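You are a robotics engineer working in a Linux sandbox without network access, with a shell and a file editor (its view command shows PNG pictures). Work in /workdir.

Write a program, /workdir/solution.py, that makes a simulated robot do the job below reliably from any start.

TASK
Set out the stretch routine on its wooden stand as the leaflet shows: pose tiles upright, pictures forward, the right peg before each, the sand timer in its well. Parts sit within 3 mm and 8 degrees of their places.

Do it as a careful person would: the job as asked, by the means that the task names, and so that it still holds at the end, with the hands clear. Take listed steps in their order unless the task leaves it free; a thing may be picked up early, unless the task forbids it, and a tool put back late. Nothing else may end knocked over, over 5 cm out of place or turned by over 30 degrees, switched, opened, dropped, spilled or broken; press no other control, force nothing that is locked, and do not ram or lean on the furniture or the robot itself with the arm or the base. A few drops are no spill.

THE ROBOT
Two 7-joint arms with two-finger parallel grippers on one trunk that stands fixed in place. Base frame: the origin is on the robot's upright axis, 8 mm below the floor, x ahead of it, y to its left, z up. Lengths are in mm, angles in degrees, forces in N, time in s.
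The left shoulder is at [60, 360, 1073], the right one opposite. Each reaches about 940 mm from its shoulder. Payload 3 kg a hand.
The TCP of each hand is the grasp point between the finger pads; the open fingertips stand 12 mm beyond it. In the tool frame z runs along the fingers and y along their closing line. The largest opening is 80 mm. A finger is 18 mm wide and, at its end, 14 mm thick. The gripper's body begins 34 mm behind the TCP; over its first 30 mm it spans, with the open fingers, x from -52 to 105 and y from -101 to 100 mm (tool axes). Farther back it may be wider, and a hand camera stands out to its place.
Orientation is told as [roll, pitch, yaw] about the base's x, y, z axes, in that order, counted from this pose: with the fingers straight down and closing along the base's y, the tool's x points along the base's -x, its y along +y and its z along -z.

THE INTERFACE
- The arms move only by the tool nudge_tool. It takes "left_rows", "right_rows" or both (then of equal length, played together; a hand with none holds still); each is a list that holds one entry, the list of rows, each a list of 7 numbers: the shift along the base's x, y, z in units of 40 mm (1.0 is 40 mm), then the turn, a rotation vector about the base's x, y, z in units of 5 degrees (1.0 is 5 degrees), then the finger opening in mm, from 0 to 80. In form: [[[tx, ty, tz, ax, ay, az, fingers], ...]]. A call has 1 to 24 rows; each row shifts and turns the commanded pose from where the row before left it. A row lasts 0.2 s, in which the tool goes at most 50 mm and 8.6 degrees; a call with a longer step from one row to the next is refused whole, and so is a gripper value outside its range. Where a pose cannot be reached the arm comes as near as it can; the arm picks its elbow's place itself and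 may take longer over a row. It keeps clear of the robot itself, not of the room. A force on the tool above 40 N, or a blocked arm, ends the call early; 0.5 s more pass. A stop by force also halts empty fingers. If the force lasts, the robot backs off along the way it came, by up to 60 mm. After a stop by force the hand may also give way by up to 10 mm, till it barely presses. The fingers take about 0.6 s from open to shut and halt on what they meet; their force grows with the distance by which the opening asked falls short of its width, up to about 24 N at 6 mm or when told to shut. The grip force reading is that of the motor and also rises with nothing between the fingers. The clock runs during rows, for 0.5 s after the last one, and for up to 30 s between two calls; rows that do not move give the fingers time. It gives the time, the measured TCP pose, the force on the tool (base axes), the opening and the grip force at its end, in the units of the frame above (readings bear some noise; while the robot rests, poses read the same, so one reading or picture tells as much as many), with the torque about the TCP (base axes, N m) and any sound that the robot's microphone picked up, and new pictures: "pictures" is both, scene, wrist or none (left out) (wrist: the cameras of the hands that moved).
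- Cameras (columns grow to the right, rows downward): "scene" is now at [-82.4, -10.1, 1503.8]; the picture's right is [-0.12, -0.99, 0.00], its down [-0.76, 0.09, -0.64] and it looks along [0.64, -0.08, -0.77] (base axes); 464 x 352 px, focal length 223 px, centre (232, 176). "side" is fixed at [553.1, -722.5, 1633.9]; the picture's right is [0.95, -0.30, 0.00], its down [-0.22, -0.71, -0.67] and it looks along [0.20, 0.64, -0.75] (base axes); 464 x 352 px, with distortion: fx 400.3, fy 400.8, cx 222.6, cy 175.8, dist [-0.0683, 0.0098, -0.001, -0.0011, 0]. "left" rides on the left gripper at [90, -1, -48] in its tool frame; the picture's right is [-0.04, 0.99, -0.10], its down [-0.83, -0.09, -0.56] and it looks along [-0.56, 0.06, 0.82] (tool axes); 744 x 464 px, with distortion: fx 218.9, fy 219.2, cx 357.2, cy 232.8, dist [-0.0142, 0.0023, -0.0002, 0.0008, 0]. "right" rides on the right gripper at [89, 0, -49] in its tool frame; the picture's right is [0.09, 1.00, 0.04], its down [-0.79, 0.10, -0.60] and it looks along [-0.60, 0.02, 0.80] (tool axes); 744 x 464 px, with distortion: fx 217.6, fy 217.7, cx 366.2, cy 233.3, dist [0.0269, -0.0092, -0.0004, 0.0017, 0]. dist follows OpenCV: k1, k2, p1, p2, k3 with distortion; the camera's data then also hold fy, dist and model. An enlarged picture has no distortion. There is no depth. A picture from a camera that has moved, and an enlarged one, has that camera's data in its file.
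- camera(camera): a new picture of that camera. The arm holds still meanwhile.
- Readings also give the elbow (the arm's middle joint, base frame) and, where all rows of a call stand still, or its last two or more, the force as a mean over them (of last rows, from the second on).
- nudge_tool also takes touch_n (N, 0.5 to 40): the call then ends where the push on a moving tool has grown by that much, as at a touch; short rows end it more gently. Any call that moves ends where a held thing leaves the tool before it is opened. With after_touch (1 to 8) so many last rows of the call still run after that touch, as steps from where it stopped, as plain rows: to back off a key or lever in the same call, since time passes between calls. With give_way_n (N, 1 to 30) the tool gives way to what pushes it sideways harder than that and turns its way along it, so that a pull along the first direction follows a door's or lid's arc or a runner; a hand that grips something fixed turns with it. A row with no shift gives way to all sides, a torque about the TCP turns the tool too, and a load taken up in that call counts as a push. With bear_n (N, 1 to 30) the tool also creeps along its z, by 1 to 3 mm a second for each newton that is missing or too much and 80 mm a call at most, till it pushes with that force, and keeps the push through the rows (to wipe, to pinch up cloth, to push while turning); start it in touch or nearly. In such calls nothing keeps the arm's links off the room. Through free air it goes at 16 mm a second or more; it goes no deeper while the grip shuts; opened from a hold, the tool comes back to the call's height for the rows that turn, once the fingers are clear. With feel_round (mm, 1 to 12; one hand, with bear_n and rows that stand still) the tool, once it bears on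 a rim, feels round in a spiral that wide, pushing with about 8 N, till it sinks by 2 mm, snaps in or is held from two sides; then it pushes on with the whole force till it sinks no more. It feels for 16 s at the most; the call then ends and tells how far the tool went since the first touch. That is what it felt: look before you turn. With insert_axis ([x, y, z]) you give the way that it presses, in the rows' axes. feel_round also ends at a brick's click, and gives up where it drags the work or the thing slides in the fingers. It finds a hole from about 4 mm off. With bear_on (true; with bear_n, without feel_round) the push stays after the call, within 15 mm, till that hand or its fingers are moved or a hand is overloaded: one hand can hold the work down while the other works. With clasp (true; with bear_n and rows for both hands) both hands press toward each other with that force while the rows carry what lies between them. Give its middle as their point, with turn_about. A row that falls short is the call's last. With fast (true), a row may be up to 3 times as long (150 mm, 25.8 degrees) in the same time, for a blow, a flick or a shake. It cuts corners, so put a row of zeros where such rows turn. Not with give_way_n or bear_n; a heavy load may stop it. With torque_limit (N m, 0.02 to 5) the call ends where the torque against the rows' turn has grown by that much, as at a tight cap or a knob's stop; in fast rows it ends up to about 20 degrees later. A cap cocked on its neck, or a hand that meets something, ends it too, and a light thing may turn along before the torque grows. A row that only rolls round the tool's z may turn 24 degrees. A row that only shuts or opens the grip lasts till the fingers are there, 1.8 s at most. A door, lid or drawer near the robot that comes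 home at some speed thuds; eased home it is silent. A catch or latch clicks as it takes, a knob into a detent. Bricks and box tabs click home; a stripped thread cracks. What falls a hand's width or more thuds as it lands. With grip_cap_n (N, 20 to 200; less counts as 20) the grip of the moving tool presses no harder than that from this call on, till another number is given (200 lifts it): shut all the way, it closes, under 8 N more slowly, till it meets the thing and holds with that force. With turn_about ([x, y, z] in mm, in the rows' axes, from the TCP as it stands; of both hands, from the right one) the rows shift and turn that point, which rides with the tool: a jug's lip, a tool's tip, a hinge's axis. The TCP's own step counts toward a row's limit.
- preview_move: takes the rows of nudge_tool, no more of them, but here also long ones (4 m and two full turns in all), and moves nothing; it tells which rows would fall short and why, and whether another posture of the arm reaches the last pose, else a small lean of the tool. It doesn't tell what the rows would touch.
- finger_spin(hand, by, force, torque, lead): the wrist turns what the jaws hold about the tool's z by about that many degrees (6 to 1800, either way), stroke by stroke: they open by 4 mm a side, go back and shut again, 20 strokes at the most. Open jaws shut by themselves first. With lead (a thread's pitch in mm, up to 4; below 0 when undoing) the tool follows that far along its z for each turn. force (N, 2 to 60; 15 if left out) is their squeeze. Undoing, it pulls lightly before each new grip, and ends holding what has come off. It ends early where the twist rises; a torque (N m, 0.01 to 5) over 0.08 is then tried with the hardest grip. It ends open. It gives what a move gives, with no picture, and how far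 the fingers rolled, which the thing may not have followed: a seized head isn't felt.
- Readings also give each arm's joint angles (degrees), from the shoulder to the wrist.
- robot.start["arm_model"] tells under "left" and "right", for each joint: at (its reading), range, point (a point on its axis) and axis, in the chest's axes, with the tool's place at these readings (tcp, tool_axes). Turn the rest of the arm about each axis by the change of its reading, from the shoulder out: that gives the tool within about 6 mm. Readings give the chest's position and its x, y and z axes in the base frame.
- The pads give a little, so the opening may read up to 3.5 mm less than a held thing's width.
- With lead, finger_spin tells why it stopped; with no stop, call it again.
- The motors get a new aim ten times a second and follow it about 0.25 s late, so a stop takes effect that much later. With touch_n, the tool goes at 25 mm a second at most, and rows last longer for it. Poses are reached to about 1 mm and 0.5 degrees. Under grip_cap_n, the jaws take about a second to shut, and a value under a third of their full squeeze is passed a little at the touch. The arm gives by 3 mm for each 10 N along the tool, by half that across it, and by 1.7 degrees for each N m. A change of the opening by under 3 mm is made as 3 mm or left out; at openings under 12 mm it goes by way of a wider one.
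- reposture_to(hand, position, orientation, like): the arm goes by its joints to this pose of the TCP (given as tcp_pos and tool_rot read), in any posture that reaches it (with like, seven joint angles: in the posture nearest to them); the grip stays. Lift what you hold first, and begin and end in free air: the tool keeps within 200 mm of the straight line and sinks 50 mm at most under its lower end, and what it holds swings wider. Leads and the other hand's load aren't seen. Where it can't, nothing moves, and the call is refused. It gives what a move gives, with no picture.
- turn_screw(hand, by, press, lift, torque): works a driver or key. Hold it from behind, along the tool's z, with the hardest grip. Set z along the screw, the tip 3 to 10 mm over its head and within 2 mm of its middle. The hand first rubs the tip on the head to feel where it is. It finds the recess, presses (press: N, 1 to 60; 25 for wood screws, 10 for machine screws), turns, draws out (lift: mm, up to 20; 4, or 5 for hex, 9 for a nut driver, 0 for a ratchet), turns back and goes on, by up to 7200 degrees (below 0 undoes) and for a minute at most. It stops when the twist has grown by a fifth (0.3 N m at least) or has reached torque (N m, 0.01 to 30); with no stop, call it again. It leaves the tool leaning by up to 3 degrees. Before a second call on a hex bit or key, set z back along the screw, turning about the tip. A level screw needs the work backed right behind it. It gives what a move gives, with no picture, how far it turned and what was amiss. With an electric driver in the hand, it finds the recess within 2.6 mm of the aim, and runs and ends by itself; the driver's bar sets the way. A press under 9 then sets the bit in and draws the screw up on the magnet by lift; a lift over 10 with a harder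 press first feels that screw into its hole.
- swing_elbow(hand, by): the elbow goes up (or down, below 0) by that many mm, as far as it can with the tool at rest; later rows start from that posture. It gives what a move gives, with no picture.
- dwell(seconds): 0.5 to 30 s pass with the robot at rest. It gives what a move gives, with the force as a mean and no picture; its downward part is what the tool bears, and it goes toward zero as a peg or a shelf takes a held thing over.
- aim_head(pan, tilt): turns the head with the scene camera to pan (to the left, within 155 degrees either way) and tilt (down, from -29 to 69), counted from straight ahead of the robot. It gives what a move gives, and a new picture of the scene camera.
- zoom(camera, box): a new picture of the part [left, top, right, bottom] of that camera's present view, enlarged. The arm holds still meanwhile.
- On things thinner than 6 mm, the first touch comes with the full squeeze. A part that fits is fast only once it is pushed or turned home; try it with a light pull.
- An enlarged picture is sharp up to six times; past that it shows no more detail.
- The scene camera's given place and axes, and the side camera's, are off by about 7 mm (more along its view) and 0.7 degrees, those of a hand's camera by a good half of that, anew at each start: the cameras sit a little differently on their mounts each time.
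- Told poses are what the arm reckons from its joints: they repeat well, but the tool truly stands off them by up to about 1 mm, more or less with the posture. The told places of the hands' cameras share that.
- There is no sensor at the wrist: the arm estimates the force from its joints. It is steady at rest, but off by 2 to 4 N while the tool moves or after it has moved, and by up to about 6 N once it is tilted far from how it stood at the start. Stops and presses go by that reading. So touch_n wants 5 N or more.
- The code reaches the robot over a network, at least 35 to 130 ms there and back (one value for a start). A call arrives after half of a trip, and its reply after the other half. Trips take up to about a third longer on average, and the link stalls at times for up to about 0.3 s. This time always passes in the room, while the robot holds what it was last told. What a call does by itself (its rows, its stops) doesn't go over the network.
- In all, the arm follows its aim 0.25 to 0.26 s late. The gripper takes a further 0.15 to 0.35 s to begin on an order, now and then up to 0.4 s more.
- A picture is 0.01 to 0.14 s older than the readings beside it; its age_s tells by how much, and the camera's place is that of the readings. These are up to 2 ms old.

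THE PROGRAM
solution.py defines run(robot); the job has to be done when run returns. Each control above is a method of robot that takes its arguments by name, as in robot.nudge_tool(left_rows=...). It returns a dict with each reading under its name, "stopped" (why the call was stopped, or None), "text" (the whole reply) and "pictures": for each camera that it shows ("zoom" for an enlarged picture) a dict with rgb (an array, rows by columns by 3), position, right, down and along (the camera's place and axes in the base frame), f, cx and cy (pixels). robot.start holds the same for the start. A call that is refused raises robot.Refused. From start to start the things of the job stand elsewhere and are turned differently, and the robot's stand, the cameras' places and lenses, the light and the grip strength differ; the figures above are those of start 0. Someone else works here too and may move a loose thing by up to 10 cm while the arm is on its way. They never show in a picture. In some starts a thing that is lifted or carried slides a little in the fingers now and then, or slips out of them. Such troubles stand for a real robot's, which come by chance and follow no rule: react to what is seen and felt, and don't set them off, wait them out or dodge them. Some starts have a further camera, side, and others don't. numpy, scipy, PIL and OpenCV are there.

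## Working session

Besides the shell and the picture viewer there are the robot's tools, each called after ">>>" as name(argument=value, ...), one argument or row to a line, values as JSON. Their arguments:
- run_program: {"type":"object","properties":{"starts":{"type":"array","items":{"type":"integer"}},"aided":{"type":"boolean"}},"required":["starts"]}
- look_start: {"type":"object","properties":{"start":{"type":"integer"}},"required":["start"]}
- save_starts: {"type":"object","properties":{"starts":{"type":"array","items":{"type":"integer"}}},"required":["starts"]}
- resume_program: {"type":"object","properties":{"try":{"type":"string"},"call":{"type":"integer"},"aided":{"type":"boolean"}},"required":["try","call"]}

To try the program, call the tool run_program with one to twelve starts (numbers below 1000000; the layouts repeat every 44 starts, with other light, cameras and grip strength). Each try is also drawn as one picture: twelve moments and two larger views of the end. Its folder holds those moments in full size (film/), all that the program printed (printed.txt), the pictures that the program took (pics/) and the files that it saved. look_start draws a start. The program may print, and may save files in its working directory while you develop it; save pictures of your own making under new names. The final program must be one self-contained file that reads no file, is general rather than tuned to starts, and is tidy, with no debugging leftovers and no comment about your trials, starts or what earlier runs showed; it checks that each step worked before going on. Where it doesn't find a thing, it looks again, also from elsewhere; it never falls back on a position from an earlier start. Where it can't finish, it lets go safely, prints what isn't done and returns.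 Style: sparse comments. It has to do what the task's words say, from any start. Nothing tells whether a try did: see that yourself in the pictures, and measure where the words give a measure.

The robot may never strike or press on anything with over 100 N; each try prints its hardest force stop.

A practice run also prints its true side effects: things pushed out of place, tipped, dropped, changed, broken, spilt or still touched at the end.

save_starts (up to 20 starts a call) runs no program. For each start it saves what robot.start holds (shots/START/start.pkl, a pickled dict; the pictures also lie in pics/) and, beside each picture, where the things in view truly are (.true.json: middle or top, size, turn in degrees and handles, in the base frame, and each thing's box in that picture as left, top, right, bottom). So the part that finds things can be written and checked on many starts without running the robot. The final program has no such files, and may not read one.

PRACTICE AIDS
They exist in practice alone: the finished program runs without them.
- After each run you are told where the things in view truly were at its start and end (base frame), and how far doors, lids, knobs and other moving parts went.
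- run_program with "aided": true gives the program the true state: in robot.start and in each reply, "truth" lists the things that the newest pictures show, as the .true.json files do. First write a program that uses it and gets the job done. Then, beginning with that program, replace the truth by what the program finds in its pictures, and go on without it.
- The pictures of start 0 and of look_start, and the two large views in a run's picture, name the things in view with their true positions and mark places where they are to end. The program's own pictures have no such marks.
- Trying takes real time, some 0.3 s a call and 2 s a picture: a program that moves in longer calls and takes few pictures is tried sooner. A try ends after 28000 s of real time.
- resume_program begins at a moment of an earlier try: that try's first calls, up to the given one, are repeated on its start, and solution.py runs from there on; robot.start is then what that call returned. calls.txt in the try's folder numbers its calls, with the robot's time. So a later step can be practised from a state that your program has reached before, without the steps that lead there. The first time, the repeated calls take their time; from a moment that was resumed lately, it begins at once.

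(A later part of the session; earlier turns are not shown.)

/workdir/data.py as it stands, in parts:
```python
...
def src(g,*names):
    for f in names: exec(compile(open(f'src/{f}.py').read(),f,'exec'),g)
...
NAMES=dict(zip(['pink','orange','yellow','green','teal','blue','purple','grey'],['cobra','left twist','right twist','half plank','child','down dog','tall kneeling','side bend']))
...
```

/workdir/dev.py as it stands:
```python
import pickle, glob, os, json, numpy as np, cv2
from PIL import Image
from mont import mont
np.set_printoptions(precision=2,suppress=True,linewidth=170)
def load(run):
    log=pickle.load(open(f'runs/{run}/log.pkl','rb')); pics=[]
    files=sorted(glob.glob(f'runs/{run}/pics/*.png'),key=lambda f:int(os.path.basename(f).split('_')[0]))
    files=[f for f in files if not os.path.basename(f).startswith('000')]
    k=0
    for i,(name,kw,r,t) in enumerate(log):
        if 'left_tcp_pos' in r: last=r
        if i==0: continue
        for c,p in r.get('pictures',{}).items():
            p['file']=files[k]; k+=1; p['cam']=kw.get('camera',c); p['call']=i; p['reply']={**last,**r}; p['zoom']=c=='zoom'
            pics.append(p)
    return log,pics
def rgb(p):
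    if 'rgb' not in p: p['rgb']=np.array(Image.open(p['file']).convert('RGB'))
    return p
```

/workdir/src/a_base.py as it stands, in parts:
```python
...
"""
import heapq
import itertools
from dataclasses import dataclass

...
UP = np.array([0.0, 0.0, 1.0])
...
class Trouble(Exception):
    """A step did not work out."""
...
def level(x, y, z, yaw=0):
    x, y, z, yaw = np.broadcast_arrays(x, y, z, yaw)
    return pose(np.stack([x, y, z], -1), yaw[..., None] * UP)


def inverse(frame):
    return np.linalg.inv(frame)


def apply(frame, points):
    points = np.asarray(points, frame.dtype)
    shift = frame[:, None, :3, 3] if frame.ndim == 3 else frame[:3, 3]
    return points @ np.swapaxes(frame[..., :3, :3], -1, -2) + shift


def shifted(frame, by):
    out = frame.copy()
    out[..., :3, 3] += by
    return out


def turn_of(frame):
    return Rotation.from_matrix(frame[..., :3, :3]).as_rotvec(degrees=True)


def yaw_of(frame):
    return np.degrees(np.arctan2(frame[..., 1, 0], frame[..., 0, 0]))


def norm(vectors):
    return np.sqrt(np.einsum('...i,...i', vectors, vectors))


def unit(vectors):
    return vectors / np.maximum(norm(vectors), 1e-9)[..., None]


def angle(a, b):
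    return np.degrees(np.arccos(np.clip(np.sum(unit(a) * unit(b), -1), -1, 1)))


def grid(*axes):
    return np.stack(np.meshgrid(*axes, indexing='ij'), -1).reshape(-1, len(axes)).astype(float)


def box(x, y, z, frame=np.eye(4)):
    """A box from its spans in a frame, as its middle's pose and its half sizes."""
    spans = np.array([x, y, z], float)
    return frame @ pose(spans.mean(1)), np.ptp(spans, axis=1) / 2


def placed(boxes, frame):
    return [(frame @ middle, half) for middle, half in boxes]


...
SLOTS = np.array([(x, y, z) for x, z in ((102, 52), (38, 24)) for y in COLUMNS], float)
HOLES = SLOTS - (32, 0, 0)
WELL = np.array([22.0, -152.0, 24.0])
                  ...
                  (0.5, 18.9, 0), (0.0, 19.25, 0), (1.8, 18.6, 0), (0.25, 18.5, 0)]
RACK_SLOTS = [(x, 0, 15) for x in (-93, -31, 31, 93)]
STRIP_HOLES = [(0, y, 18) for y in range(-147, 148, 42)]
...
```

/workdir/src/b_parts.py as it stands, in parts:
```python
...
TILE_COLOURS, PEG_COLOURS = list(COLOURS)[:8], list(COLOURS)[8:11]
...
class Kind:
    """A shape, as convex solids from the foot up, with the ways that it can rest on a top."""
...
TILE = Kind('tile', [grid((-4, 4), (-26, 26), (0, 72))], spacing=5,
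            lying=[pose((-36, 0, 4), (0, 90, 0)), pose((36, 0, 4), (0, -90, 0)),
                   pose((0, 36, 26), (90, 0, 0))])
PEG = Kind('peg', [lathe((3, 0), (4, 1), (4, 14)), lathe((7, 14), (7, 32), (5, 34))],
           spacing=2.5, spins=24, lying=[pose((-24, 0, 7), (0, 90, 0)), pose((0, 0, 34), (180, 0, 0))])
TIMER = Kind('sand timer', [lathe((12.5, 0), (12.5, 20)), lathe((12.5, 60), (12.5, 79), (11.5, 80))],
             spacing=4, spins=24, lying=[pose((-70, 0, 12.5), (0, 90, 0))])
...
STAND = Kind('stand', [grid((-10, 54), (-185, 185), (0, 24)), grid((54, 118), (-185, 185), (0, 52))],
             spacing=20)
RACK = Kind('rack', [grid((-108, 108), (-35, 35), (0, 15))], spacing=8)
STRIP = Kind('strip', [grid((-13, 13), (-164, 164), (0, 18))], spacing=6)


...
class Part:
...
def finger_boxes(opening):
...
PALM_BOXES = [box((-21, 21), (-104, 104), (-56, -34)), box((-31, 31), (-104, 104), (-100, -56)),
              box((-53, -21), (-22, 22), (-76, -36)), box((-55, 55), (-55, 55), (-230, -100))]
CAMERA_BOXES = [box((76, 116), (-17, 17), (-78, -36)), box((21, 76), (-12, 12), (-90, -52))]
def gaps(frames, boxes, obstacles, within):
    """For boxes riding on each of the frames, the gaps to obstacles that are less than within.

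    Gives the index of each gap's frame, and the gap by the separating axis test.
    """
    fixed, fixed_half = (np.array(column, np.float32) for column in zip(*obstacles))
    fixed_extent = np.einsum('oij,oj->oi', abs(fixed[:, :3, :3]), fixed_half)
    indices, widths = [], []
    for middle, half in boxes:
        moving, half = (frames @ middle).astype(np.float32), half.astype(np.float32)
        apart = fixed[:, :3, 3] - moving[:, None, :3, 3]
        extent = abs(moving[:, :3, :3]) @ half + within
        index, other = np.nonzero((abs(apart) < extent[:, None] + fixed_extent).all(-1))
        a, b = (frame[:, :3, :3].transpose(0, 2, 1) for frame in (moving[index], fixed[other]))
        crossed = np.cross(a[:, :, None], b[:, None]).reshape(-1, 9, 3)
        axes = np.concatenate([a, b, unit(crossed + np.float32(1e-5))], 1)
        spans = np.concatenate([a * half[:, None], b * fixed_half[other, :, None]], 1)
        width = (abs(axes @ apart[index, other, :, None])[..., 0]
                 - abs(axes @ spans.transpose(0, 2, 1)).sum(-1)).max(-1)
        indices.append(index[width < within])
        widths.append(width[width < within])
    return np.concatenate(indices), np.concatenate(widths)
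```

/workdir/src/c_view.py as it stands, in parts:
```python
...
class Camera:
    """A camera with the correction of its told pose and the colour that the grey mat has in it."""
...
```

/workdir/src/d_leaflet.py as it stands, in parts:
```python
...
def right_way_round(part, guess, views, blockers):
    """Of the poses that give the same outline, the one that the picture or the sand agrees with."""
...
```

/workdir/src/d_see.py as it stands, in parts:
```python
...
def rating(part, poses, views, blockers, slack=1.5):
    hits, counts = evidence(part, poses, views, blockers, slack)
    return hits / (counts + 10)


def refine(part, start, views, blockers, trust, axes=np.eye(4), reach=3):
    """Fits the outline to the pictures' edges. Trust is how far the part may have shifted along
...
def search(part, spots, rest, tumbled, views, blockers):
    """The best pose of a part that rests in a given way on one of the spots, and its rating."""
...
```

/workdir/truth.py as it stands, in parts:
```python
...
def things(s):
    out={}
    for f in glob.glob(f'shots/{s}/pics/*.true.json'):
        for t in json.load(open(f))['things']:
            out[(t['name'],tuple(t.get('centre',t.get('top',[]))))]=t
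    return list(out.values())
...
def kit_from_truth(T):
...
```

```bash
cd /workdir && python - <<'EOF'
s=open('src/a_base.py').read()
s=s[:s.index('RACK_SLOTS')]
s=s.replace("import heapq\n","").replace("import dataclass","import dataclass, replace")
open('src/a_base.py','w').write(s)
s=open('src/b_parts.py').read()
s=s.replace("grid((-108, 108), (-35, 35), (0, 15))","grid((-110, 110), (-35, 35), (0, 12))").replace("""(-164, 164), (0, 18))], spacing=6)
""","""(-164.5, 164.5), (0, 17.5))], spacing=6)
MAT = Kind('mat', [grid((-320, 400), (-700, 700), (-60, -4)), grid((-125, 125), (-300, 300), (-40, 0))],
           spacing=100)
# Beside and behind the mat stand other things, which the hands keep away from.
OTHER_THINGS = [box((-10, 400), (300, 700), (0, 74)), box((20, 400), (-700, -300), (0, 62)),
                box((235, 500), (-700, 700), (0, 400))]
""")
open('src/b_parts.py','w').write(s)
EOF
cat > src/e_scene.py <<'EOF'


# ---------------------------------------------------------------- what is where

@dataclass(frozen=True)
class Seat:
    """A place for a part on a fixture: in a socket of some depth, or resting on its top."""
    kind: Kind
    fixture: Part
    rim: tuple
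    depth: float = 0
    yaw: float = 0
    rest: int = 0

    @property
    def pose(self):
        return (self.fixture.pose @ level(*self.rim, self.yaw) @ pose(-self.depth * UP)
                @ self.kind.rests[self.rest])

    def misfit(self, frame):
        """How many mm and degrees a part at this pose is off the seat."""
        off = inverse(self.pose) @ frame
        middle = self.kind.corners.mean(0)
        turn = norm(turn_of(off)) if self.kind is TILE else angle(off[:3, 2], UP)
        return np.array([norm(apply(off, middle) - middle), turn])


class Scene:
    def __init__(self, stand):
        self.mat, self.stand = Part(MAT, 'grey', stand), Part(STAND, 'wood', stand)
        self.racks = [Part(RACK, 'wood', stand @ pose((0, y, 0))) for y in (252, -252)]
        self.strip = Part(STRIP, 'wood', stand @ pose((-105, 0, 0)))
        self.fixtures = [self.mat, self.stand, *self.racks, self.strip]
        self.parts = []
        self.sockets = {
            TILE: [Seat(TILE, self.stand, tuple(rim), 16) for rim in SLOTS]
            + [Seat(TILE, rack, (x, 0, 12), 9) for rack in self.racks for x in (-93, -31, 31, 93)],
            PEG: [Seat(PEG, self.stand, tuple(rim), 14) for rim in HOLES]
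            + [Seat(PEG, self.strip, (0, y, 18), 14) for y in range(-147, 148, 42)],
            TIMER: [Seat(TIMER, self.stand, tuple(WELL), 14)]}

    def others(self, without=None):
        return [solid for part in self.parts if part is not without and part.pose is not None
                for solid in placed(part.kind.boxes, part.pose)]

    def solids(self, without=None):
        return self.others(without) + [solid for part in self.fixtures if part is not without
                                       for solid in placed(part.kind.boxes, part.pose)]

    def obstacles(self, without=None):
        return self.solids(without) + placed(OTHER_THINGS, self.mat.pose)

    def is_free(self, seat, part):
        return not len(gaps(seat.pose[None], part.kind.boxes, self.others(part), within=5)[0])

    def stopovers(self, part):
        """The seats where a part can be put down in order to take a new grip on it."""
        kind, (left, right) = part.kind, self.racks
        seats = list(self.sockets[kind])
        tops = [(self.mat, (-51, y, 0), yaw) for y in (-120, -40, 40, 120) for yaw in (90, 180, 270)]
        tops += [(self.stand, (64, -150, 52), 180), (self.stand, (86, -174, 52), 270)]
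        tops += [(rack, (x, y, 12), yaw) for rack in self.racks for x in (-62, 0)
                 for y, yaw in ((22, 90), (0, 180), (-22, 270))]
        if kind is TILE:
            seats += [replace(seat, yaw=180) for seat in seats]
        if kind is TIMER:
            seats += [Seat(kind, fixture, rim) for fixture, rim, yaw in tops if yaw == 180]
        seats += [Seat(kind, fixture, rim, 0, yaw + 180 * (rest - 1), rest)
                  for fixture, rim, yaw in tops for rest in ((1, 2) if kind is TILE else (1,))]
        return [seat for seat in seats if self.is_free(seat, part)]

    def spots(self):
        """Points all over the tops of the fixtures and of the table round them."""
        spots = apply(self.mat.pose, grid(np.arange(-230, 260, 3), np.arange(-420, 420, 3), [-9]))
        for fixture in self.fixtures:
            for middle, half in placed(fixture.kind.boxes, fixture.pose):
                over = (abs(apply(inverse(middle), spots)) < half)[:, :2].all(1)
                spots[over, 2] = spots[over, 2].clip(middle[2, 3] + half[2])
        return spots

    def move(self, fixture, new):
        """Notes a fixture's new pose; the parts in its sockets go along."""
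        for part in self.parts:
            if part.pose is not None and any(
                    seat.fixture is fixture and seat.misfit(part.pose)[0] < 8
                    for seat in self.sockets[part.kind]):
                part.pose = new @ inverse(fixture.pose) @ part.pose
        fixture.pose = new

    def settle(self, part, guess, views):
        blockers = self.solids(part)
        free = refine(part, guess, views, blockers, (3, 3, 2, 8, 8, 8))
        change = inverse(guess) @ free
        if angle(change[:3, :3] @ guess[2, :3], guess[2, :3]) < 3.5 and abs(free - guess)[2, 3] < 2:
            free = refine(part, guess, views, blockers, (3, 3, 0.01, 0.01, 0.01, 8))
        part.pose = right_way_round(part, free, views, blockers)

    def find(self, views):
        """Finds all parts anew: where they were, else in a socket, else anywhere."""
        before = {part: part.pose for part in self.parts}
        for part in self.parts:
            if part.pose is not None:
                self.try_poses(part, [before[part]], views, 0.5)
        for needed in (0.62, 0.5):
            for part in self.missing():
                self.try_poses(part, [seat.pose for seat in self.sockets[part.kind]
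                                      if self.is_free(seat, part)], views, needed)
        for tumbled, needed in ((False, 0.55), (True, 0.42)):
            for part in self.missing():
                guess, score = max((search(part, self.spots(), rest, tumbled, views, self.solids())
                                    for rest in part.kind.rests), key=lambda found: found[1])
                note('search', str(part), tumbled, score)
                if score > needed:
                    self.settle(part, guess, views)

    def try_poses(self, part, poses, views, needed):
        part.pose = None
        if poses:
            poses = (np.array(poses)[:, None] @ pose(grid((0, -2, 2), (0, -2, 2), [0]))).reshape(-1, 4, 4)
            scores = rating(part, poses, views, self.solids())
            note('try', str(part), scores.max())
            if scores.max() > needed:
                self.settle(part, poses[scores.argmax()], views)

    def missing(self):
        return [part for part in self.parts if part.pose is None]
EOF
cat > src/f_arm.py <<'EOF'


# ---------------------------------------------------------------- the arms

TOOL_DOWN = np.diag([-1.0, 1.0, -1.0, 1.0])
UPPER_ARM, FOREARM, WRIST_OFFSET, TOOL_LENGTH = 326.5, 392.5, 88, 207


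def swing_of(tools):
    """The rotation vector that leans the fingers from straight down to where they point."""
    along = tools[..., :3, 2]
    return unit(np.cross(-UP, along)) * angle(-UP, along)[..., None]


def across(vectors, axes):
    return unit(vectors - axes * np.sum(vectors * axes, -1, keepdims=True))


class Arm:
    def __init__(self, robot, name):
        self.robot, self.name, self.camera = robot, name, Camera(robot, name)
        self.side = 1 if name == 'left' else -1
        self.shoulder = np.add(robot.start['chest position'],
                               robot.start['arm_model'][name]['point'][0])
        self.rest = level(400, 500 * self.side, 1100, -90 * self.side) @ TOOL_DOWN
        self.read(robot.start)
        self.aim, self.opening = self.pose, 80.0
        self.part = self.held = None

    def read(self, reply):
        turn = Rotation.from_euler('xyz', reply[self.name + '_tool_rot'], degrees=True)
        self.pose = pose(reply[self.name + '_tcp_pos'], turn.as_rotvec(degrees=True)) @ TOOL_DOWN
        self.width = reply[self.name + '_width']
        self.force = np.array(reply[self.name + '_force'])

    def twist_of(self, tools):
        """The turn about the fingers, counted the way that this wrist can wind."""
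        yaw = yaw_of(pose(turn=-swing_of(tools)) @ tools @ TOOL_DOWN)
        return self.side * ((self.side * yaw + 255) % 360 - 255)

    def to_wrist(self, tools):
        along = tools[..., :3, 2]
        flange = tools[..., :3, 3] - TOOL_LENGTH * along - self.shoulder
        return flange - WRIST_OFFSET * across(flange, along)

    def spare_reach(self, tools):
        return UPPER_ARM + FOREARM - norm(self.to_wrist(tools))

    def strain(self, tools):
        """How awkward each of the poses is with the elbow up; infinite where it is out of reach."""
        spare = np.minimum(self.spare_reach(tools), self.spare_reach(shifted(tools, 50 * UP)))
        span, way = norm(self.to_wrist(tools))[:, None], unit(self.to_wrist(tools))
        dip = np.arccos(((FOREARM ** 2 + span ** 2 - UPPER_ARM ** 2) / (2 * FOREARM * span)).clip(-1, 1))
        forearm = way * np.cos(dip) - across(UP, way) * np.sin(dip)
        local = np.einsum('ni,nij->nj', forearm, tools[:, :3, :3])
        roll = angle(across(tools[:, :3, 2], forearm), across(-UP, forearm))
        bend = angle(local, UP)
        wound = (self.side * np.degrees(np.arctan2(local[:, 1], -local[:, 0])) + 135) % 360 - 180
        possible = ((spare > 4) & (abs(wound) < 150) & (tools[:, 2, 2] < -0.1)
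                    & (abs(self.side * self.twist_of(tools) + 75) < 165))
        strain = ((1 - spare / 25).clip(0) ** 2 + (1 - bend / 20).clip(0)
                  + (roll / 100 - 1).clip(0) * 2 + (abs(wound) / 135 - 1).clip(0) * 5)
        return np.where(possible, strain, np.inf)

    def between(self, start, end, step=40):
        """Poses a row apart that lead from start to end, slower at both ends."""
        first, last = (np.r_[tool[:3, 3], swing_of(tool), self.twist_of(tool)]
                       for tool in (start, end))
        change = last - first
        rows = max(norm(change[:3]) / step, (norm(change[3:6]) + abs(change[6])) / 8, 1)
        shares = np.cumsum([0.4] + [1] * int(np.ceil(rows - 0.8)) + [0.4])
        values = first + change * (shares / shares[-1])[:, None]
        return list(pose(values[:, :3], values[:, 3:6]) @ level(0, 0, 0, values[:, 6]) @ TOOL_DOWN)

    def path(self, stops, step=40):
        tools = []
        for start, end in zip((self.aim, *stops), stops):
            if abs(end - start).max() > 1e-3:
                tools += self.between(start, end, step) + [end]
        return tools or [self.aim]

    def rows(self, tools):
        rows = [[*((b[:3, 3] - a[:3, 3]) / 40).tolist(), *(turn_of(b @ inverse(a)) / 5).tolist(),
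                 float(self.opening)] for a, b in zip([self.aim] + tools, tools)]
        return {self.name + '_rows': [rows]}

    def reaches(self, *stops):
        tools = []
        for start, end in zip((self.aim, *stops), stops):
            way = self.between(start, end)
            tools += way[::-int(np.ceil(len(way) / (24 // len(stops))))][::-1]
        return 'fall short' not in self.robot.preview_move(**self.rows(tools))['text']

    def play(self, tools, **options):
        """Goes through the poses, one a row; tells why it stopped early, or None."""
        for first in range(0, len(tools), 24):
            batch = tools[first:first + 24]
            reply = self.robot.nudge_tool(**self.rows(batch), **options)
            self.read(reply)
            self.aim = self.pose if reply['stopped'] else batch[-1]
            if reply['stopped']:
                return reply['stopped']
        return None

    def go(self, *stops, step=40):
        """Goes through free air by way of the stops."""
        for _ in range(2):
            stopped = self.play(self.path(stops, step))
            off = inverse(self.aim) @ self.pose
            miss = max(norm(off[:3, 3]), 1.5 * norm(turn_of(off)))
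            if miss < 1 and not stopped:
                # Each arrival scatters a little, so the reckoned aim follows the readings slowly.
                self.aim = self.aim @ pose(0.3 * off[:3, 3], 0.3 * turn_of(off))
                return
            self.aim, stops = self.pose, stops[-1:]
            if stopped or miss > 8:
                raise Trouble(f'the {self.name} arm did not get there: {stopped or "out of reach"}')

    def feel(self, target, force):
        """Goes slowly to the target or till it pushes with the force; tells how far is left."""
        stopped = self.play(self.path([target], step=4), touch_n=force)
        return norm(target[:3, 3] - self.pose[:3, 3]) if stopped else 0

    def set_fingers(self, opening):
        self.opening = float(np.clip(opening, 0, 80))
        self.play([self.aim] * 2)

    def look(self):
        view = self.camera.look()
        view.hand = placed(finger_boxes(self.width) + PALM_BOXES[:2], self.pose)
        return view
EOF
cat > src/g_plan.py <<'EOF'


# ---------------------------------------------------------------- choosing grips and stopovers

FINGER_PLAY = 11


class Grips:
    """The ways to hold a kind of part: the tool's pose on it, the width and a cost for each.

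    A family of grips has a frame midway between the pads, with y along their closing line, and
    the hand leans about that line. Where the part is thinner than the fingers are wide, a
    shallow grip lets them take it off the top that it lies on.
    """

    def __init__(self, *families):
        grips = []
        for frame, width, radius, leans, cost in families:
            for lean in leans:
                corner = 9 * (abs(np.cos(np.radians(lean))) + abs(np.sin(np.radians(lean))))
                ease = cost + min(((lean - 28) / 55) ** 2, 0.7)
                depths = [(0, ease)] if abs(lean) <= 90 else []
                if abs(lean) >= 40:
                    depths.append((-np.sign(lean) * max(corner + 1.2 - radius, 0), ease + 0.4))
                grips += [(frame @ pose((back, 0, 0), (0, -lean, 0)) @ level(0, 0, 3, 180) @ TOOL_DOWN,
                           width, price) for back, price in depths]
        self.poses, self.widths, self.costs = (np.array(column) for column in zip(*grips))


def both_ways(*leans):
    return sorted({*leans, *np.negative(leans)})


GRIPS = {
    TILE: Grips(*[(level(0, 0, 0, yaw) @ frame, *rest) for yaw in (0, 180) for frame, *rest in (
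        (pose((0, 0, 60)), 52, 4, both_ways(0, 10, 20, 30, 40, 48, 60, 75), 0),
        (pose((0, 0, 38)), 52, 4, both_ways(60, 75, 90, 110, 130), 0.3),
        (pose((0, 0, 60), (0, 0, 90)), 8, 26, both_ways(0, 30, 60, 90), 1.5),
        (pose((0, 16, 56), (0, 0, 90)), 8, 26, (0, -30, -50, -70, -90), 1.7),
        (pose((0, 0, 36), (90, 0, 0)), 72, 4, both_ways(60, 90, 120), 1.5))]),
    PEG: Grips((pose((0, 0, 29)), 14, 7, both_ways(0, 10, 20, 30, 38, 45, 55, 65, 75, 90), 0),
               (pose((0, 0, 24)), 14, 7, both_ways(90, 110, 130), 0.2),
               (pose((0, 0, 17), (90, 0, 0)), 34, 7, both_ways(60, 90, 120), 1.5)),
    TIMER: Grips((pose((0, 0, 70)), 25, 12.5, both_ways(0, 15, 30, 45, 60, 75, 90, 120), 0))}


@dataclass
class Move:
    cost: float
    part: Part
    goal: Seat
    arm: Arm
    tool: np.ndarray
    width: float
    seat: Seat
    onward: dict


class Planner:
    """Finds the cheapest chain of grips and stopovers that brings a part to its goal."""

    def __init__(self, scene, arms):
        self.scene, self.arms = scene, arms
        self.mishaps = []

    def hand_costs(self, part, tools, widths):
        """What it costs each arm to have its hand at each of the poses, fingers open."""
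        costs = np.full((len(self.arms), len(tools)), np.inf)
        down = tools[:, 2, 2] < 0
        if down.any():
            costs[:, down] = [arm.strain(tools[down]) for arm in self.arms]
        obstacles = self.scene.obstacles(part)
        for width in np.unique(widths):
            fingers = finger_boxes(min(width + FINGER_PLAY, 80))
            for boxes, least, room in ((fingers, 0.5, 2.5), (PALM_BOXES + CAMERA_BOXES, 2, 9)):
                chosen = np.nonzero((widths == width) & np.isfinite(costs).any(0))[0]
                index, gap = gaps(tools[chosen], boxes, obstacles, room)
                crowding = np.where(gap < least, np.inf, (1 - gap / room) ** 2)
                costs[:, chosen] += np.bincount(index, crowding, len(chosen))
        for arm, tool, price in self.mishaps:
            alike = ((norm(tools[:, :3, 3] - tool[:3, 3]) < 15)
                     & (abs(tools - tool)[:, :3, :3].max((1, 2)) < 0.22))
            costs[self.arms.index(arm), alike] += price
        return costs

    def grip_costs(self, part, at):
        """The costs by arm, spin and grip of holding the part at a pose, and the tool's poses."""
        grips = GRIPS[part.kind]
        tools = at @ part.kind.spins[:, None] @ grips.poses
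        costs = self.hand_costs(part, tools.reshape(-1, 4, 4), np.tile(grips.widths, len(tools)))
        return costs.reshape((-1,) + tools.shape[:2]), tools

    def onward(self, part, goal, stopovers):
        """For each seat, what the rest of the way costs, and the costs of each arm's grips there."""
        seats = [goal] + [seat for seat in stopovers if seat != goal]
        there = np.array([self.grip_costs(part, seat.pose)[0].min(1) for seat in seats])
        tolls = np.array([0.1 if seat.depth else 1.2 for seat in seats])
        rest = np.r_[0, np.full(len(seats) - 1, np.inf)]
        for _ in range(4):
            leaving = (there + rest[:, None, None]).min(0) + GRIPS[part.kind].costs + 1
            rest[1:] = ((there + leaving).min((1, 2)) + tolls)[1:]
        return dict(zip(seats, rest)), there + rest[:, None, None]

    def plan(self, part, goal):
        if not self.scene.is_free(goal, part):
            return None
        grips = GRIPS[part.kind]
        taking, tools = self.grip_costs(part, part.pose)
        for stopovers in ([], self.scene.stopovers(part)):
            onward, leaving = self.onward(part, goal, stopovers)
            costs = taking + leaving.min(0)[:, None] + grips.costs + 1
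            if costs.min() < 2.3 or np.isinf(taking).all() or np.isinf(leaving).all():
                break
        arm, spin, grip = np.unravel_index(costs.argmin(), costs.shape)
        if np.isinf(costs.min()):
            return None
        return Move(costs.min(), part, goal, self.arms[arm], tools[spin, grip], grips.widths[grip],
                    list(onward)[leaving[:, arm, grip].argmin()], onward)

    def put(self, arm, part, held, width, onward):
        """The best seat for a part as it is held: the cost, the seat and the part's spin on it."""
        seats, spins = list(onward), part.kind.spins
        tools = np.array([seat.pose @ spins @ inverse(held) for seat in seats]).reshape(-1, 4, 4)
        costs = self.hand_costs(part, tools, np.full(len(tools), width))[self.arms.index(arm)]
        costs = costs.reshape(len(seats), -1) + np.array(list(onward.values()))[:, None]
        seat, spin = np.unravel_index(costs.argmin(), costs.shape)
        return costs.min(), seats[seat], spins[spin]
EOF
python - <<'EOF'
s=open('/workdir/src/b_parts.py').read()
s=s.replace("""    fixed, fixed_half = (np.array(column, np.float32) for column in zip(*obstacles))
""","""    fixed = np.float32([middle for middle, _ in obstacles]).reshape(-1, 4, 4)
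    fixed_half = np.float32([half for _, half in obstacles]).reshape(-1, 3)
""")
open('/workdir/src/b_parts.py','w').write(s)
s=open('/workdir/src/f_arm.py').read()
s=s.replace("(abs(wound) / 135 - 1).clip(0) * 5)","(abs(wound) / 135 - 1).clip(0) * 5\n                  + 0.05 * (1 - tools[:, 0, 0]))")
open('/workdir/src/f_arm.py','w').write(s)
EOF
cat > tmp/t_plan.py <<'EOF'
import sys; sys.path.insert(0,'.')
from data import *
from truth import things
import time
src(globals(),'a_base','b_parts','c_view','d_see','d_leaflet','e_scene','f_arm','g_plan')
def note(*a): pass
inv={v:k for k,v in NAMES.items()}
TIM={0:(-53.8,-162.9),1:(-57,-167.5),2:(-37.5,-139.5),3:(-70.5,-129.5),4:(-59,-184),5:(-37.5,-140.6),6:(-70,-179),7:(-68,-155),8:(-38,-169),9:(-38,-170)}
class R: pass
def setup(s):
    r=R(); r.start=pickle.load(open(f'shots/{s}/start.pkl','rb')); T=things(s)
    arms=[Arm(r,n) for n in ('left','right')]
    q,z,*_=kit_from_truth(T); S=level(*q[:2],z,np.degrees(q[2])); sc=Scene(S)
    for t in T:
        if 'tile' in t['name']: sc.parts.append(Part(TILE,inv[t['name'][:-10]],level(*t['centre'],t['yaw']+90)@pose((0,0,-36))))
        elif 'peg' in t['name']:
            c=t['centre']
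            if t['tilt']<5: P=level(*c)@pose((0,0,-17))
            elif t['tilt']<95: P=level(*c[:2],z+7,yaw_of(S)+10)@pose(turn=(0,90,0))@pose((0,0,-17))
            else: P=level(*c[:2],z+7,180)@pose(turn=(0,105,0))@pose((0,0,-17))
            sc.parts.append(Part(PEG,'',P))
    for p,c in zip([p for p in sc.parts if p.kind is PEG],np.random.default_rng(s).permutation(list('rwwbbrwr'))): p.colour=c
    sc.parts.append(Part(TIMER,'white',S@pose((*TIM[s%10],0))))
    return sc,arms
if __name__=='__main__':
  for s in map(int,sys.argv[2:]):
    sc,arms=setup(s); pl=Planner(sc,arms); t0=time.time()
    tiles=list(zip(sc.sockets[TILE],TILE_COLOURS,range(1,9))); pegs=list(zip(sc.sockets[PEG],'rwwbbrwr',range(1,9))); tim=[(sc.sockets[TIMER][0],'white',0)]
    goals=eval(sys.argv[1]); done=set(); out=[]
    while goals:
        opts=[]
        for g in goals:
            ms=[m for m in (pl.plan(p,g[0]) for p in sc.parts if p.kind is g[0].kind and p.colour==g[1] and p not in done) if m]
            if ms: opts.append((min(ms,key=lambda m:m.cost),g))
            if ms and opts[-1][0].cost<6: break
        if not opts: out.append('STUCK '+str([(g[0].kind.name,g[2]) for g in goals])); break
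        m,g=min(opts,key=lambda o:o[0].cost); goals.remove(g); done.add(m.part)
        out.append(f"{m.part.kind.name[0]}{g[2]}{'L' if m.part.pose[2,2]<.9 else ''}:{m.cost:.1f}"); m.part.pose=g[0].pose
    print(s,round(time.time()-t0),*out,flush=True)
EOF
export OMP_NUM_THREADS=1; (python tmp/t_plan.py tiles+pegs+tim $(seq 10 19) > tmp/o2 & python tmp/t_plan.py tiles+pegs+tim $(seq 0 9) >tmp/o1; wait; cat tmp/o1 tmp/o2)
```

```text
0 3 t1:1.2 t3:4.5 t4:3.4 t5:1.3 t6:2.9 t7:2.9 t8:2.4 p1:1.0 p2:1.0 p3:1.0 p4:1.0 p5:1.0 p6:1.0 p8:1.5 s0:1.0 p7L:7.4 STUCK [('tile', 2)]
1 3 t1:1.0 t2:6.0 t3:3.0 t4:1.7 t5:1.3 t6:1.8 t7:4.4 t8:3.1 p1:1.0 p2:1.0 p3:1.0 p4:1.0 p5:1.0 p6:1.0 p7:1.0 s0:1.0 p8L:6.9
2 2 t1:3.5 t2:2.9 t3:3.1 t4:3.1 t5:1.1 t6:1.7 t7:4.5 t8:3.2 p1:1.0 p2:1.0 p3:1.0 p4:1.0 p5:1.0 p6:1.0 p7:1.0 p8:1.7 s0:1.0
3 2 t1:2.4 t2:1.8 t3:1.7 t4:4.7 t5:4.0 t6:3.0 t7:3.0 t8:3.1 p1:1.0 p2:1.0 p3:1.0 p4:1.0 p5:1.0 p6:1.0 p7:1.0 p8:1.2 s0:1.0
4 3 t1:3.8 t3:1.2 t4:3.5 t5:1.0 t6:5.8 t7:2.9 t2:5.2 t8:3.2 p1:1.0 p2:1.0 p3:1.0 p4:1.0 p5:1.1 p6:1.0 p7:1.0 p8:1.0 s0:1.0
5 2 t1:2.4 t2:2.8 t4:1.1 t5:1.6 t6:2.9 t8:1.9 t7:4.8 p1:1.0 p2:1.0 p3:1.0 p4:1.0 p5:1.0 p6:1.0 p7:1.0 s0:1.0 p8L:8.3 STUCK [('tile', 3)]
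6 2 t1:1.2 t2:3.6 t3:3.1 t4:3.0 t5:2.7 t6:5.2 t8:1.1 p1:1.0 p2:1.0 p3:1.0 p4:1.0 p5:1.0 p6:1.0 p7:1.0 s0:1.0 p8L:7.8 STUCK [('tile', 7)]
7 2 t1:2.3 t2:3.3 t3:4.3 t4:2.9 t5:4.2 t6:2.0 t7:3.0 t8:5.6 p1:1.0 p2:1.0 p3:1.0 p4:1.0 p5:1.1 p6:1.0 p7:1.0 p8:1.0 s0:1.0
8 2 t1:3.2 t3:3.4 t4:2.2 t5:3.2 t7:2.2 t8:3.0 p1:1.4 p2:1.8 p3:1.5 p4:1.0 p5:1.0 p6:1.0 p7:1.0 p8:1.8 s0:1.0 STUCK [('tile', 2), ('tile', 6)]
9 3 t1:1.1 t2:2.9 t3:2.9 t4:1.7 t5:1.7 t6:4.7 t7:1.7 t8:1.9 p1:1.0 p2:1.0 p3:1.0 p4:1.0 p5:1.0 p6:1.0 p8:1.1 s0:1.0 p7L:7.3
10 2 t1:2.6 t2:2.8 t3:2.8 t4:3.0 t5:1.7 t6:3.2 t7:5.9 t8:1.9 p1:1.0 p2:1.0 p3:1.0 p4:1.0 p5:1.0 p6:1.0 p7:1.0 p8:1.0 s0:1.0
11 1 t1:1.0 t2:3.6 t3:3.0 t4:4.7 t5:2.0 t6:3.0 t7:2.1 t8:4.5 p1:1.0 p2:1.0 p3:1.0 p4:1.0 p5:1.2 p6:1.1 p7:1.0 p8:1.0 s0:1.0
12 5 t1:4.6 t2:3.0 t4:3.6 t5:1.2 t7:2.3 t8:3.1 p1:1.0 p2:1.1 p3:1.3 p4:1.0 p5:1.0 p6:1.0 p7:1.0 p8:1.7 s0:1.0 t3:6.2 STUCK [('tile', 6)]
13 3 t1:1.0 t2:3.1 t3:5.7 t4:3.1 t5:1.0 t6:3.3 t8:3.0 p1:1.0 p2:1.0 p3:1.0 p4:1.5 p6:1.0 p7:1.0 p8:1.2 s0:1.0 p5L:8.3 STUCK [('tile', 7)]
14 2 t1:1.1 t2:3.0 t3:3.1 t4:2.9 t5:1.1 t6:2.3 t7:4.7 t8:4.4 p1:1.0 p2:1.0 p3:1.0 p4:1.0 p5:1.0 p6:1.0 p7:1.0 p8:1.1 s0:1.0
15 3 t1:2.2 t2:4.8 t3:3.2 t4:1.7 t5:2.3 t6:4.7 t7:2.9 t8:1.9 p1:1.0 p2:1.0 p3:1.0 p4:1.0 p5:1.1 p6:1.0 p8:2.8 s0:1.0 p7L:7.7
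16 2 t1:2.7 t2:4.7 t3:3.0 t4:2.9 t5:1.1 t6:3.1 t7:1.8 t8:2.3 p1:1.0 p2:1.0 p3:1.0 p4:1.0 p5:1.0 p6:1.0 p7:1.1 p8:1.0 s0:1.0
17 1 t1:1.1 t2:2.9 t3:3.1 t4:2.1 t5:2.1 t6:5.1 t7:2.9 t8:1.7 p1:1.0 p2:1.0 p3:1.0 p4:1.0 p5:1.1 p6:1.0 p7:1.0 p8:1.0 s0:1.0
18 4 t1:5.1 t3:2.9 t5:1.0 t7:4.1 p1:1.0 p2:1.0 p3:1.4 p4:1.8 p5:1.0 p6:1.0 p8:1.5 s0:1.0 t8:6.5 STUCK [('tile', 2), ('tile', 4), ('tile', 6), ('peg', 7)]
19 1 t1:1.7 t2:2.9 t3:2.8 t4:1.9 t5:1.2 t6:4.7 t7:1.7 t8:1.9 p1:1.0 p2:1.0 p3:1.0 p4:1.0 p5:1.0 p6:1.0 p7:1.0 p8:1.1 s0:1.0
```

```bash
cd /workdir && cat > tmp/t_dbg.py <<'EOF'
import sys; sys.path.insert(0,'tmp')
from t_plan import *
def desc(sc,m):
    T=inverse(sc.mat.pose)@m.tool; s=m.seat
    return f"{m.cost:.2f} {m.arm.name} w{m.width} along{T[:3,2].round(2)} camx{T[:3,0].round(2)} -> {s.fixture.kind.name}{(inverse(sc.mat.pose)@s.pose)[:3,3].round()} yaw{s.yaw} rest{s.rest}"
s=int(sys.argv[1]); sc,arms=setup(s); pl=Planner(sc,arms)
for k in sys.argv[2:]:
    if k[0]=='L': p=[p for p in sc.parts if p.pose[2,2]<.9][0]; g=sc.sockets[PEG][int(k[1])-1]
    else: p=[p for p in sc.parts if p.colour==TILE_COLOURS[int(k)-1]][0]; g=sc.sockets[TILE][int(k)-1]
    print(p,(inverse(sc.mat.pose)@p.pose)[:3,3].round(),yaw_of(p.pose).round()); P=p.pose
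    print(' take',np.isfinite(pl.grip_costs(p,p.pose)[0]).sum((1,2)),'goal',np.isfinite(pl.grip_costs(p,g.pose)[0]).sum((1,2)))
    for i in range(5):
        m=pl.plan(p,g)
        if not m: break
        print('   ',desc(sc,m)); p.pose=m.seat.pose
        if m.seat==g: break
    p.pose=P
EOF
python tmp/t_dbg.py 0 2 3 4 L7 L2; python tmp/t_dbg.py 1 2 3 7; python tmp/t_dbg.py 6 7
```

```text
orange tile [ 93. 252.   3.] 174.0
 take [0 0] goal [17 23]
yellow tile [ 31. 252.   3.] 174.0
 take [5 1] goal [13 27]
    3.75 left w8 along[-0.    0.5  -0.87] camx[-0.    0.87  0.5 ] -> stand[ 38. 145.   8.] yaw0 rest0
    1.02 right w52 along[ 0.5   0.   -0.87] camx[ 0.87 -0.    0.5 ] -> stand[102.  -3.  36.] yaw0 rest0
green tile [  31. -252.    3.] 174.0
 take [ 0 13] goal [ 0 27]
    1.24 right w52 along[-0.17 -0.   -0.98] camx[-0.98 -0.    0.17] -> stand[102. -77.  36.] yaw0 rest0
w peg [-85. 168.   7.] 4.0
 take [0 0] goal [ 59 131]
w peg [-85. 168.   7.] 4.0
 take [0 0] goal [ 74 145]
orange tile [ 93. 252.   3.] 173.0
 take [5 0] goal [30 23]
    2.61 left w8 along[ 0.01  0.5  -0.87] camx[0.02 0.87 0.5 ] -> stand[102.  71.  36.] yaw0 rest0
yellow tile [-93. 252.   3.] 176.0
 take [36 24] goal [26 27]
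    1.20 left w52 along[-0.34 -0.01 -0.94] camx[-0.94 -0.03  0.34] -> stand[102.  -3.  36.] yaw0 rest0
purple tile [ 31. 252.   3.] -6.0
 take [5 0] goal [24 26]
    2.85 left w8 along[ 0.  0. -1.] camx[0.01 1.   0.  ] -> stand[38. -3.  8.] yaw0 rest0
purple tile [ 93. 252.   3.] 2.0
 take [0 0] goal [16 12]
```

```bash
cd /workdir && sed -i 's/box((-10, 400), (300, 700), (0, 74)), box((20, 400), (-700, -300), (0, 62))/box((-10, 400), (315, 700), (0, 73)), box((20, 400), (-700, -310), (0, 62))/' src/b_parts.py && cat > tmp/t_dbg2.py <<'EOF'
import sys; sys.path.insert(0,'tmp')
from t_plan import *
def desc(sc,m):
    T=inverse(sc.mat.pose)@m.tool; s=m.seat
    return f"{m.cost:.2f} {m.arm.name} w{m.width} along{T[:3,2].round(2)} camx{T[:3,0].round(2)} -> {s.fixture.kind.name}{(inverse(sc.mat.pose)@s.pose)[:3,3].round()} yaw{s.yaw} rest{s.rest}"
for s in (9,13):
  for ntile in (0,8):
    sc,arms=setup(s); pl=Planner(sc,arms)
    for c,g in zip(TILE_COLOURS[:ntile],sc.sockets[TILE]): [p for p in sc.parts if p.colour==c][0].pose=g.pose
    p=[p for p in sc.parts if p.pose[2,2]<.9][0]; g=sc.sockets[PEG][1]
    print(s,ntile,p,(inverse(sc.mat.pose)@p.pose)[:3,3].round())
    for i in range(5):
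        m=pl.plan(p,g)
        if not m: break
        print('   ',desc(sc,m)); p.pose=m.seat.pose
        if m.seat==g: break
EOF
python tmp/t_dbg2.py; python tmp/t_plan.py tiles+pegs+tim 0 5 6 8 12 13 18
```

```text
9 0 w peg [-85. -22.   7.]
    9.13 left w14 along[ 0.34  0.06 -0.94] camx[0.93 0.16 0.34] -> mat[-27.  40.   7.] yaw180 rest1
    3.28 right w14 along[ 0.42 -0.   -0.91] camx[-0.91  0.   -0.42] -> stand[70. 71. 38.] yaw0 rest0
9 8 w peg [-85. -22.   7.]
    8.30 left w14 along[ 0. -0. -1.] camx[-0.98 -0.17 -0.  ] -> rack[-38. 252.  19.] yaw180 rest1
    3.82 right w14 along[ 0.42 -0.   -0.91] camx[-0.91  0.   -0.42] -> strip[-105.  147.    4.] yaw0 rest0
    1.02 right w14 along[ 0.5   0.   -0.87] camx[ 0.87 -0.    0.5 ] -> stand[70. 71. 38.] yaw0 rest0
13 0 b peg [-84. -19.   7.]
13 8 b peg [-84. -19.   7.]
    9.54 left w14 along[-0.25 -0.04 -0.97] camx[-0.95 -0.17  0.26] -> rack[-38. 252.  19.] yaw180 rest1
    4.73 left w14 along[ 0.42 -0.   -0.91] camx[-0.91  0.   -0.42] -> strip[-105.  -21.    4.] yaw0 rest0
    1.02 left w14 along[ 0.5  -0.   -0.87] camx[ 0.87 -0.    0.5 ] -> stand[70. 71. 38.] yaw0 rest0
0 3 t1:1.2 t2:5.2 t3:3.3 t4:3.3 t5:1.2 t6:2.9 t7:2.9 t8:2.4 p1:1.0 p2:1.0 p3:1.0 p4:1.0 p5:1.0 p6:1.0 p8:1.5 s0:1.0 p7L:7.4
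5 2 t1:2.2 t2:2.8 t3:5.5 t4:3.2 t5:1.0 t6:2.9 t7:2.0 t8:2.8 p1:1.0 p2:1.0 p3:1.0 p4:1.0 p5:1.0 p6:1.0 p7:1.0 s0:1.0 p8L:8.3
6 3 t1:1.2 t2:3.6 t3:2.9 t4:3.0 t5:2.1 t6:3.6 t7:3.1 t8:3.0 p1:1.0 p2:1.0 p3:1.0 p4:1.0 p5:1.0 p6:1.0 p7:1.0 s0:1.0 p8L:7.8
8 2 t1:3.2 t3:2.9 t4:2.2 t5:2.7 t7:2.2 t6:5.8 t8:3.0 p1:1.6 p2:4.5 p3:1.5 p4:1.0 p5:1.0 p6:1.0 p7:1.0 p8:1.8 s0:1.0 STUCK [('tile', 2)]
12 2 t1:4.2 t2:3.0 t3:4.4 t4:4.3 t5:1.2 t6:4.7 t7:3.6 t8:3.1 p1:1.0 p2:1.1 p3:1.3 p4:1.0 p5:1.0 p6:1.0 p7:1.0 p8:1.7 s0:1.0
13 3 t1:1.0 t2:3.1 t3:3.9 t4:3.0 t5:1.0 t6:3.3 t7:3.0 t8:3.2 p1:1.0 p2:1.0 p3:1.0 p4:1.7 p6:1.0 p7:1.0 p8:1.2 s0:1.0 p5L:8.3
18 5 t1:5.1 t3:2.9 t5:1.0 t6:5.6 t7:2.5 p1:1.0 p2:1.0 p3:1.5 p4:1.8 p5:1.0 p6:1.0 t8:6.0 p8:1.5 s0:1.0 STUCK [('tile', 2), ('tile', 4), ('peg', 7)]
```

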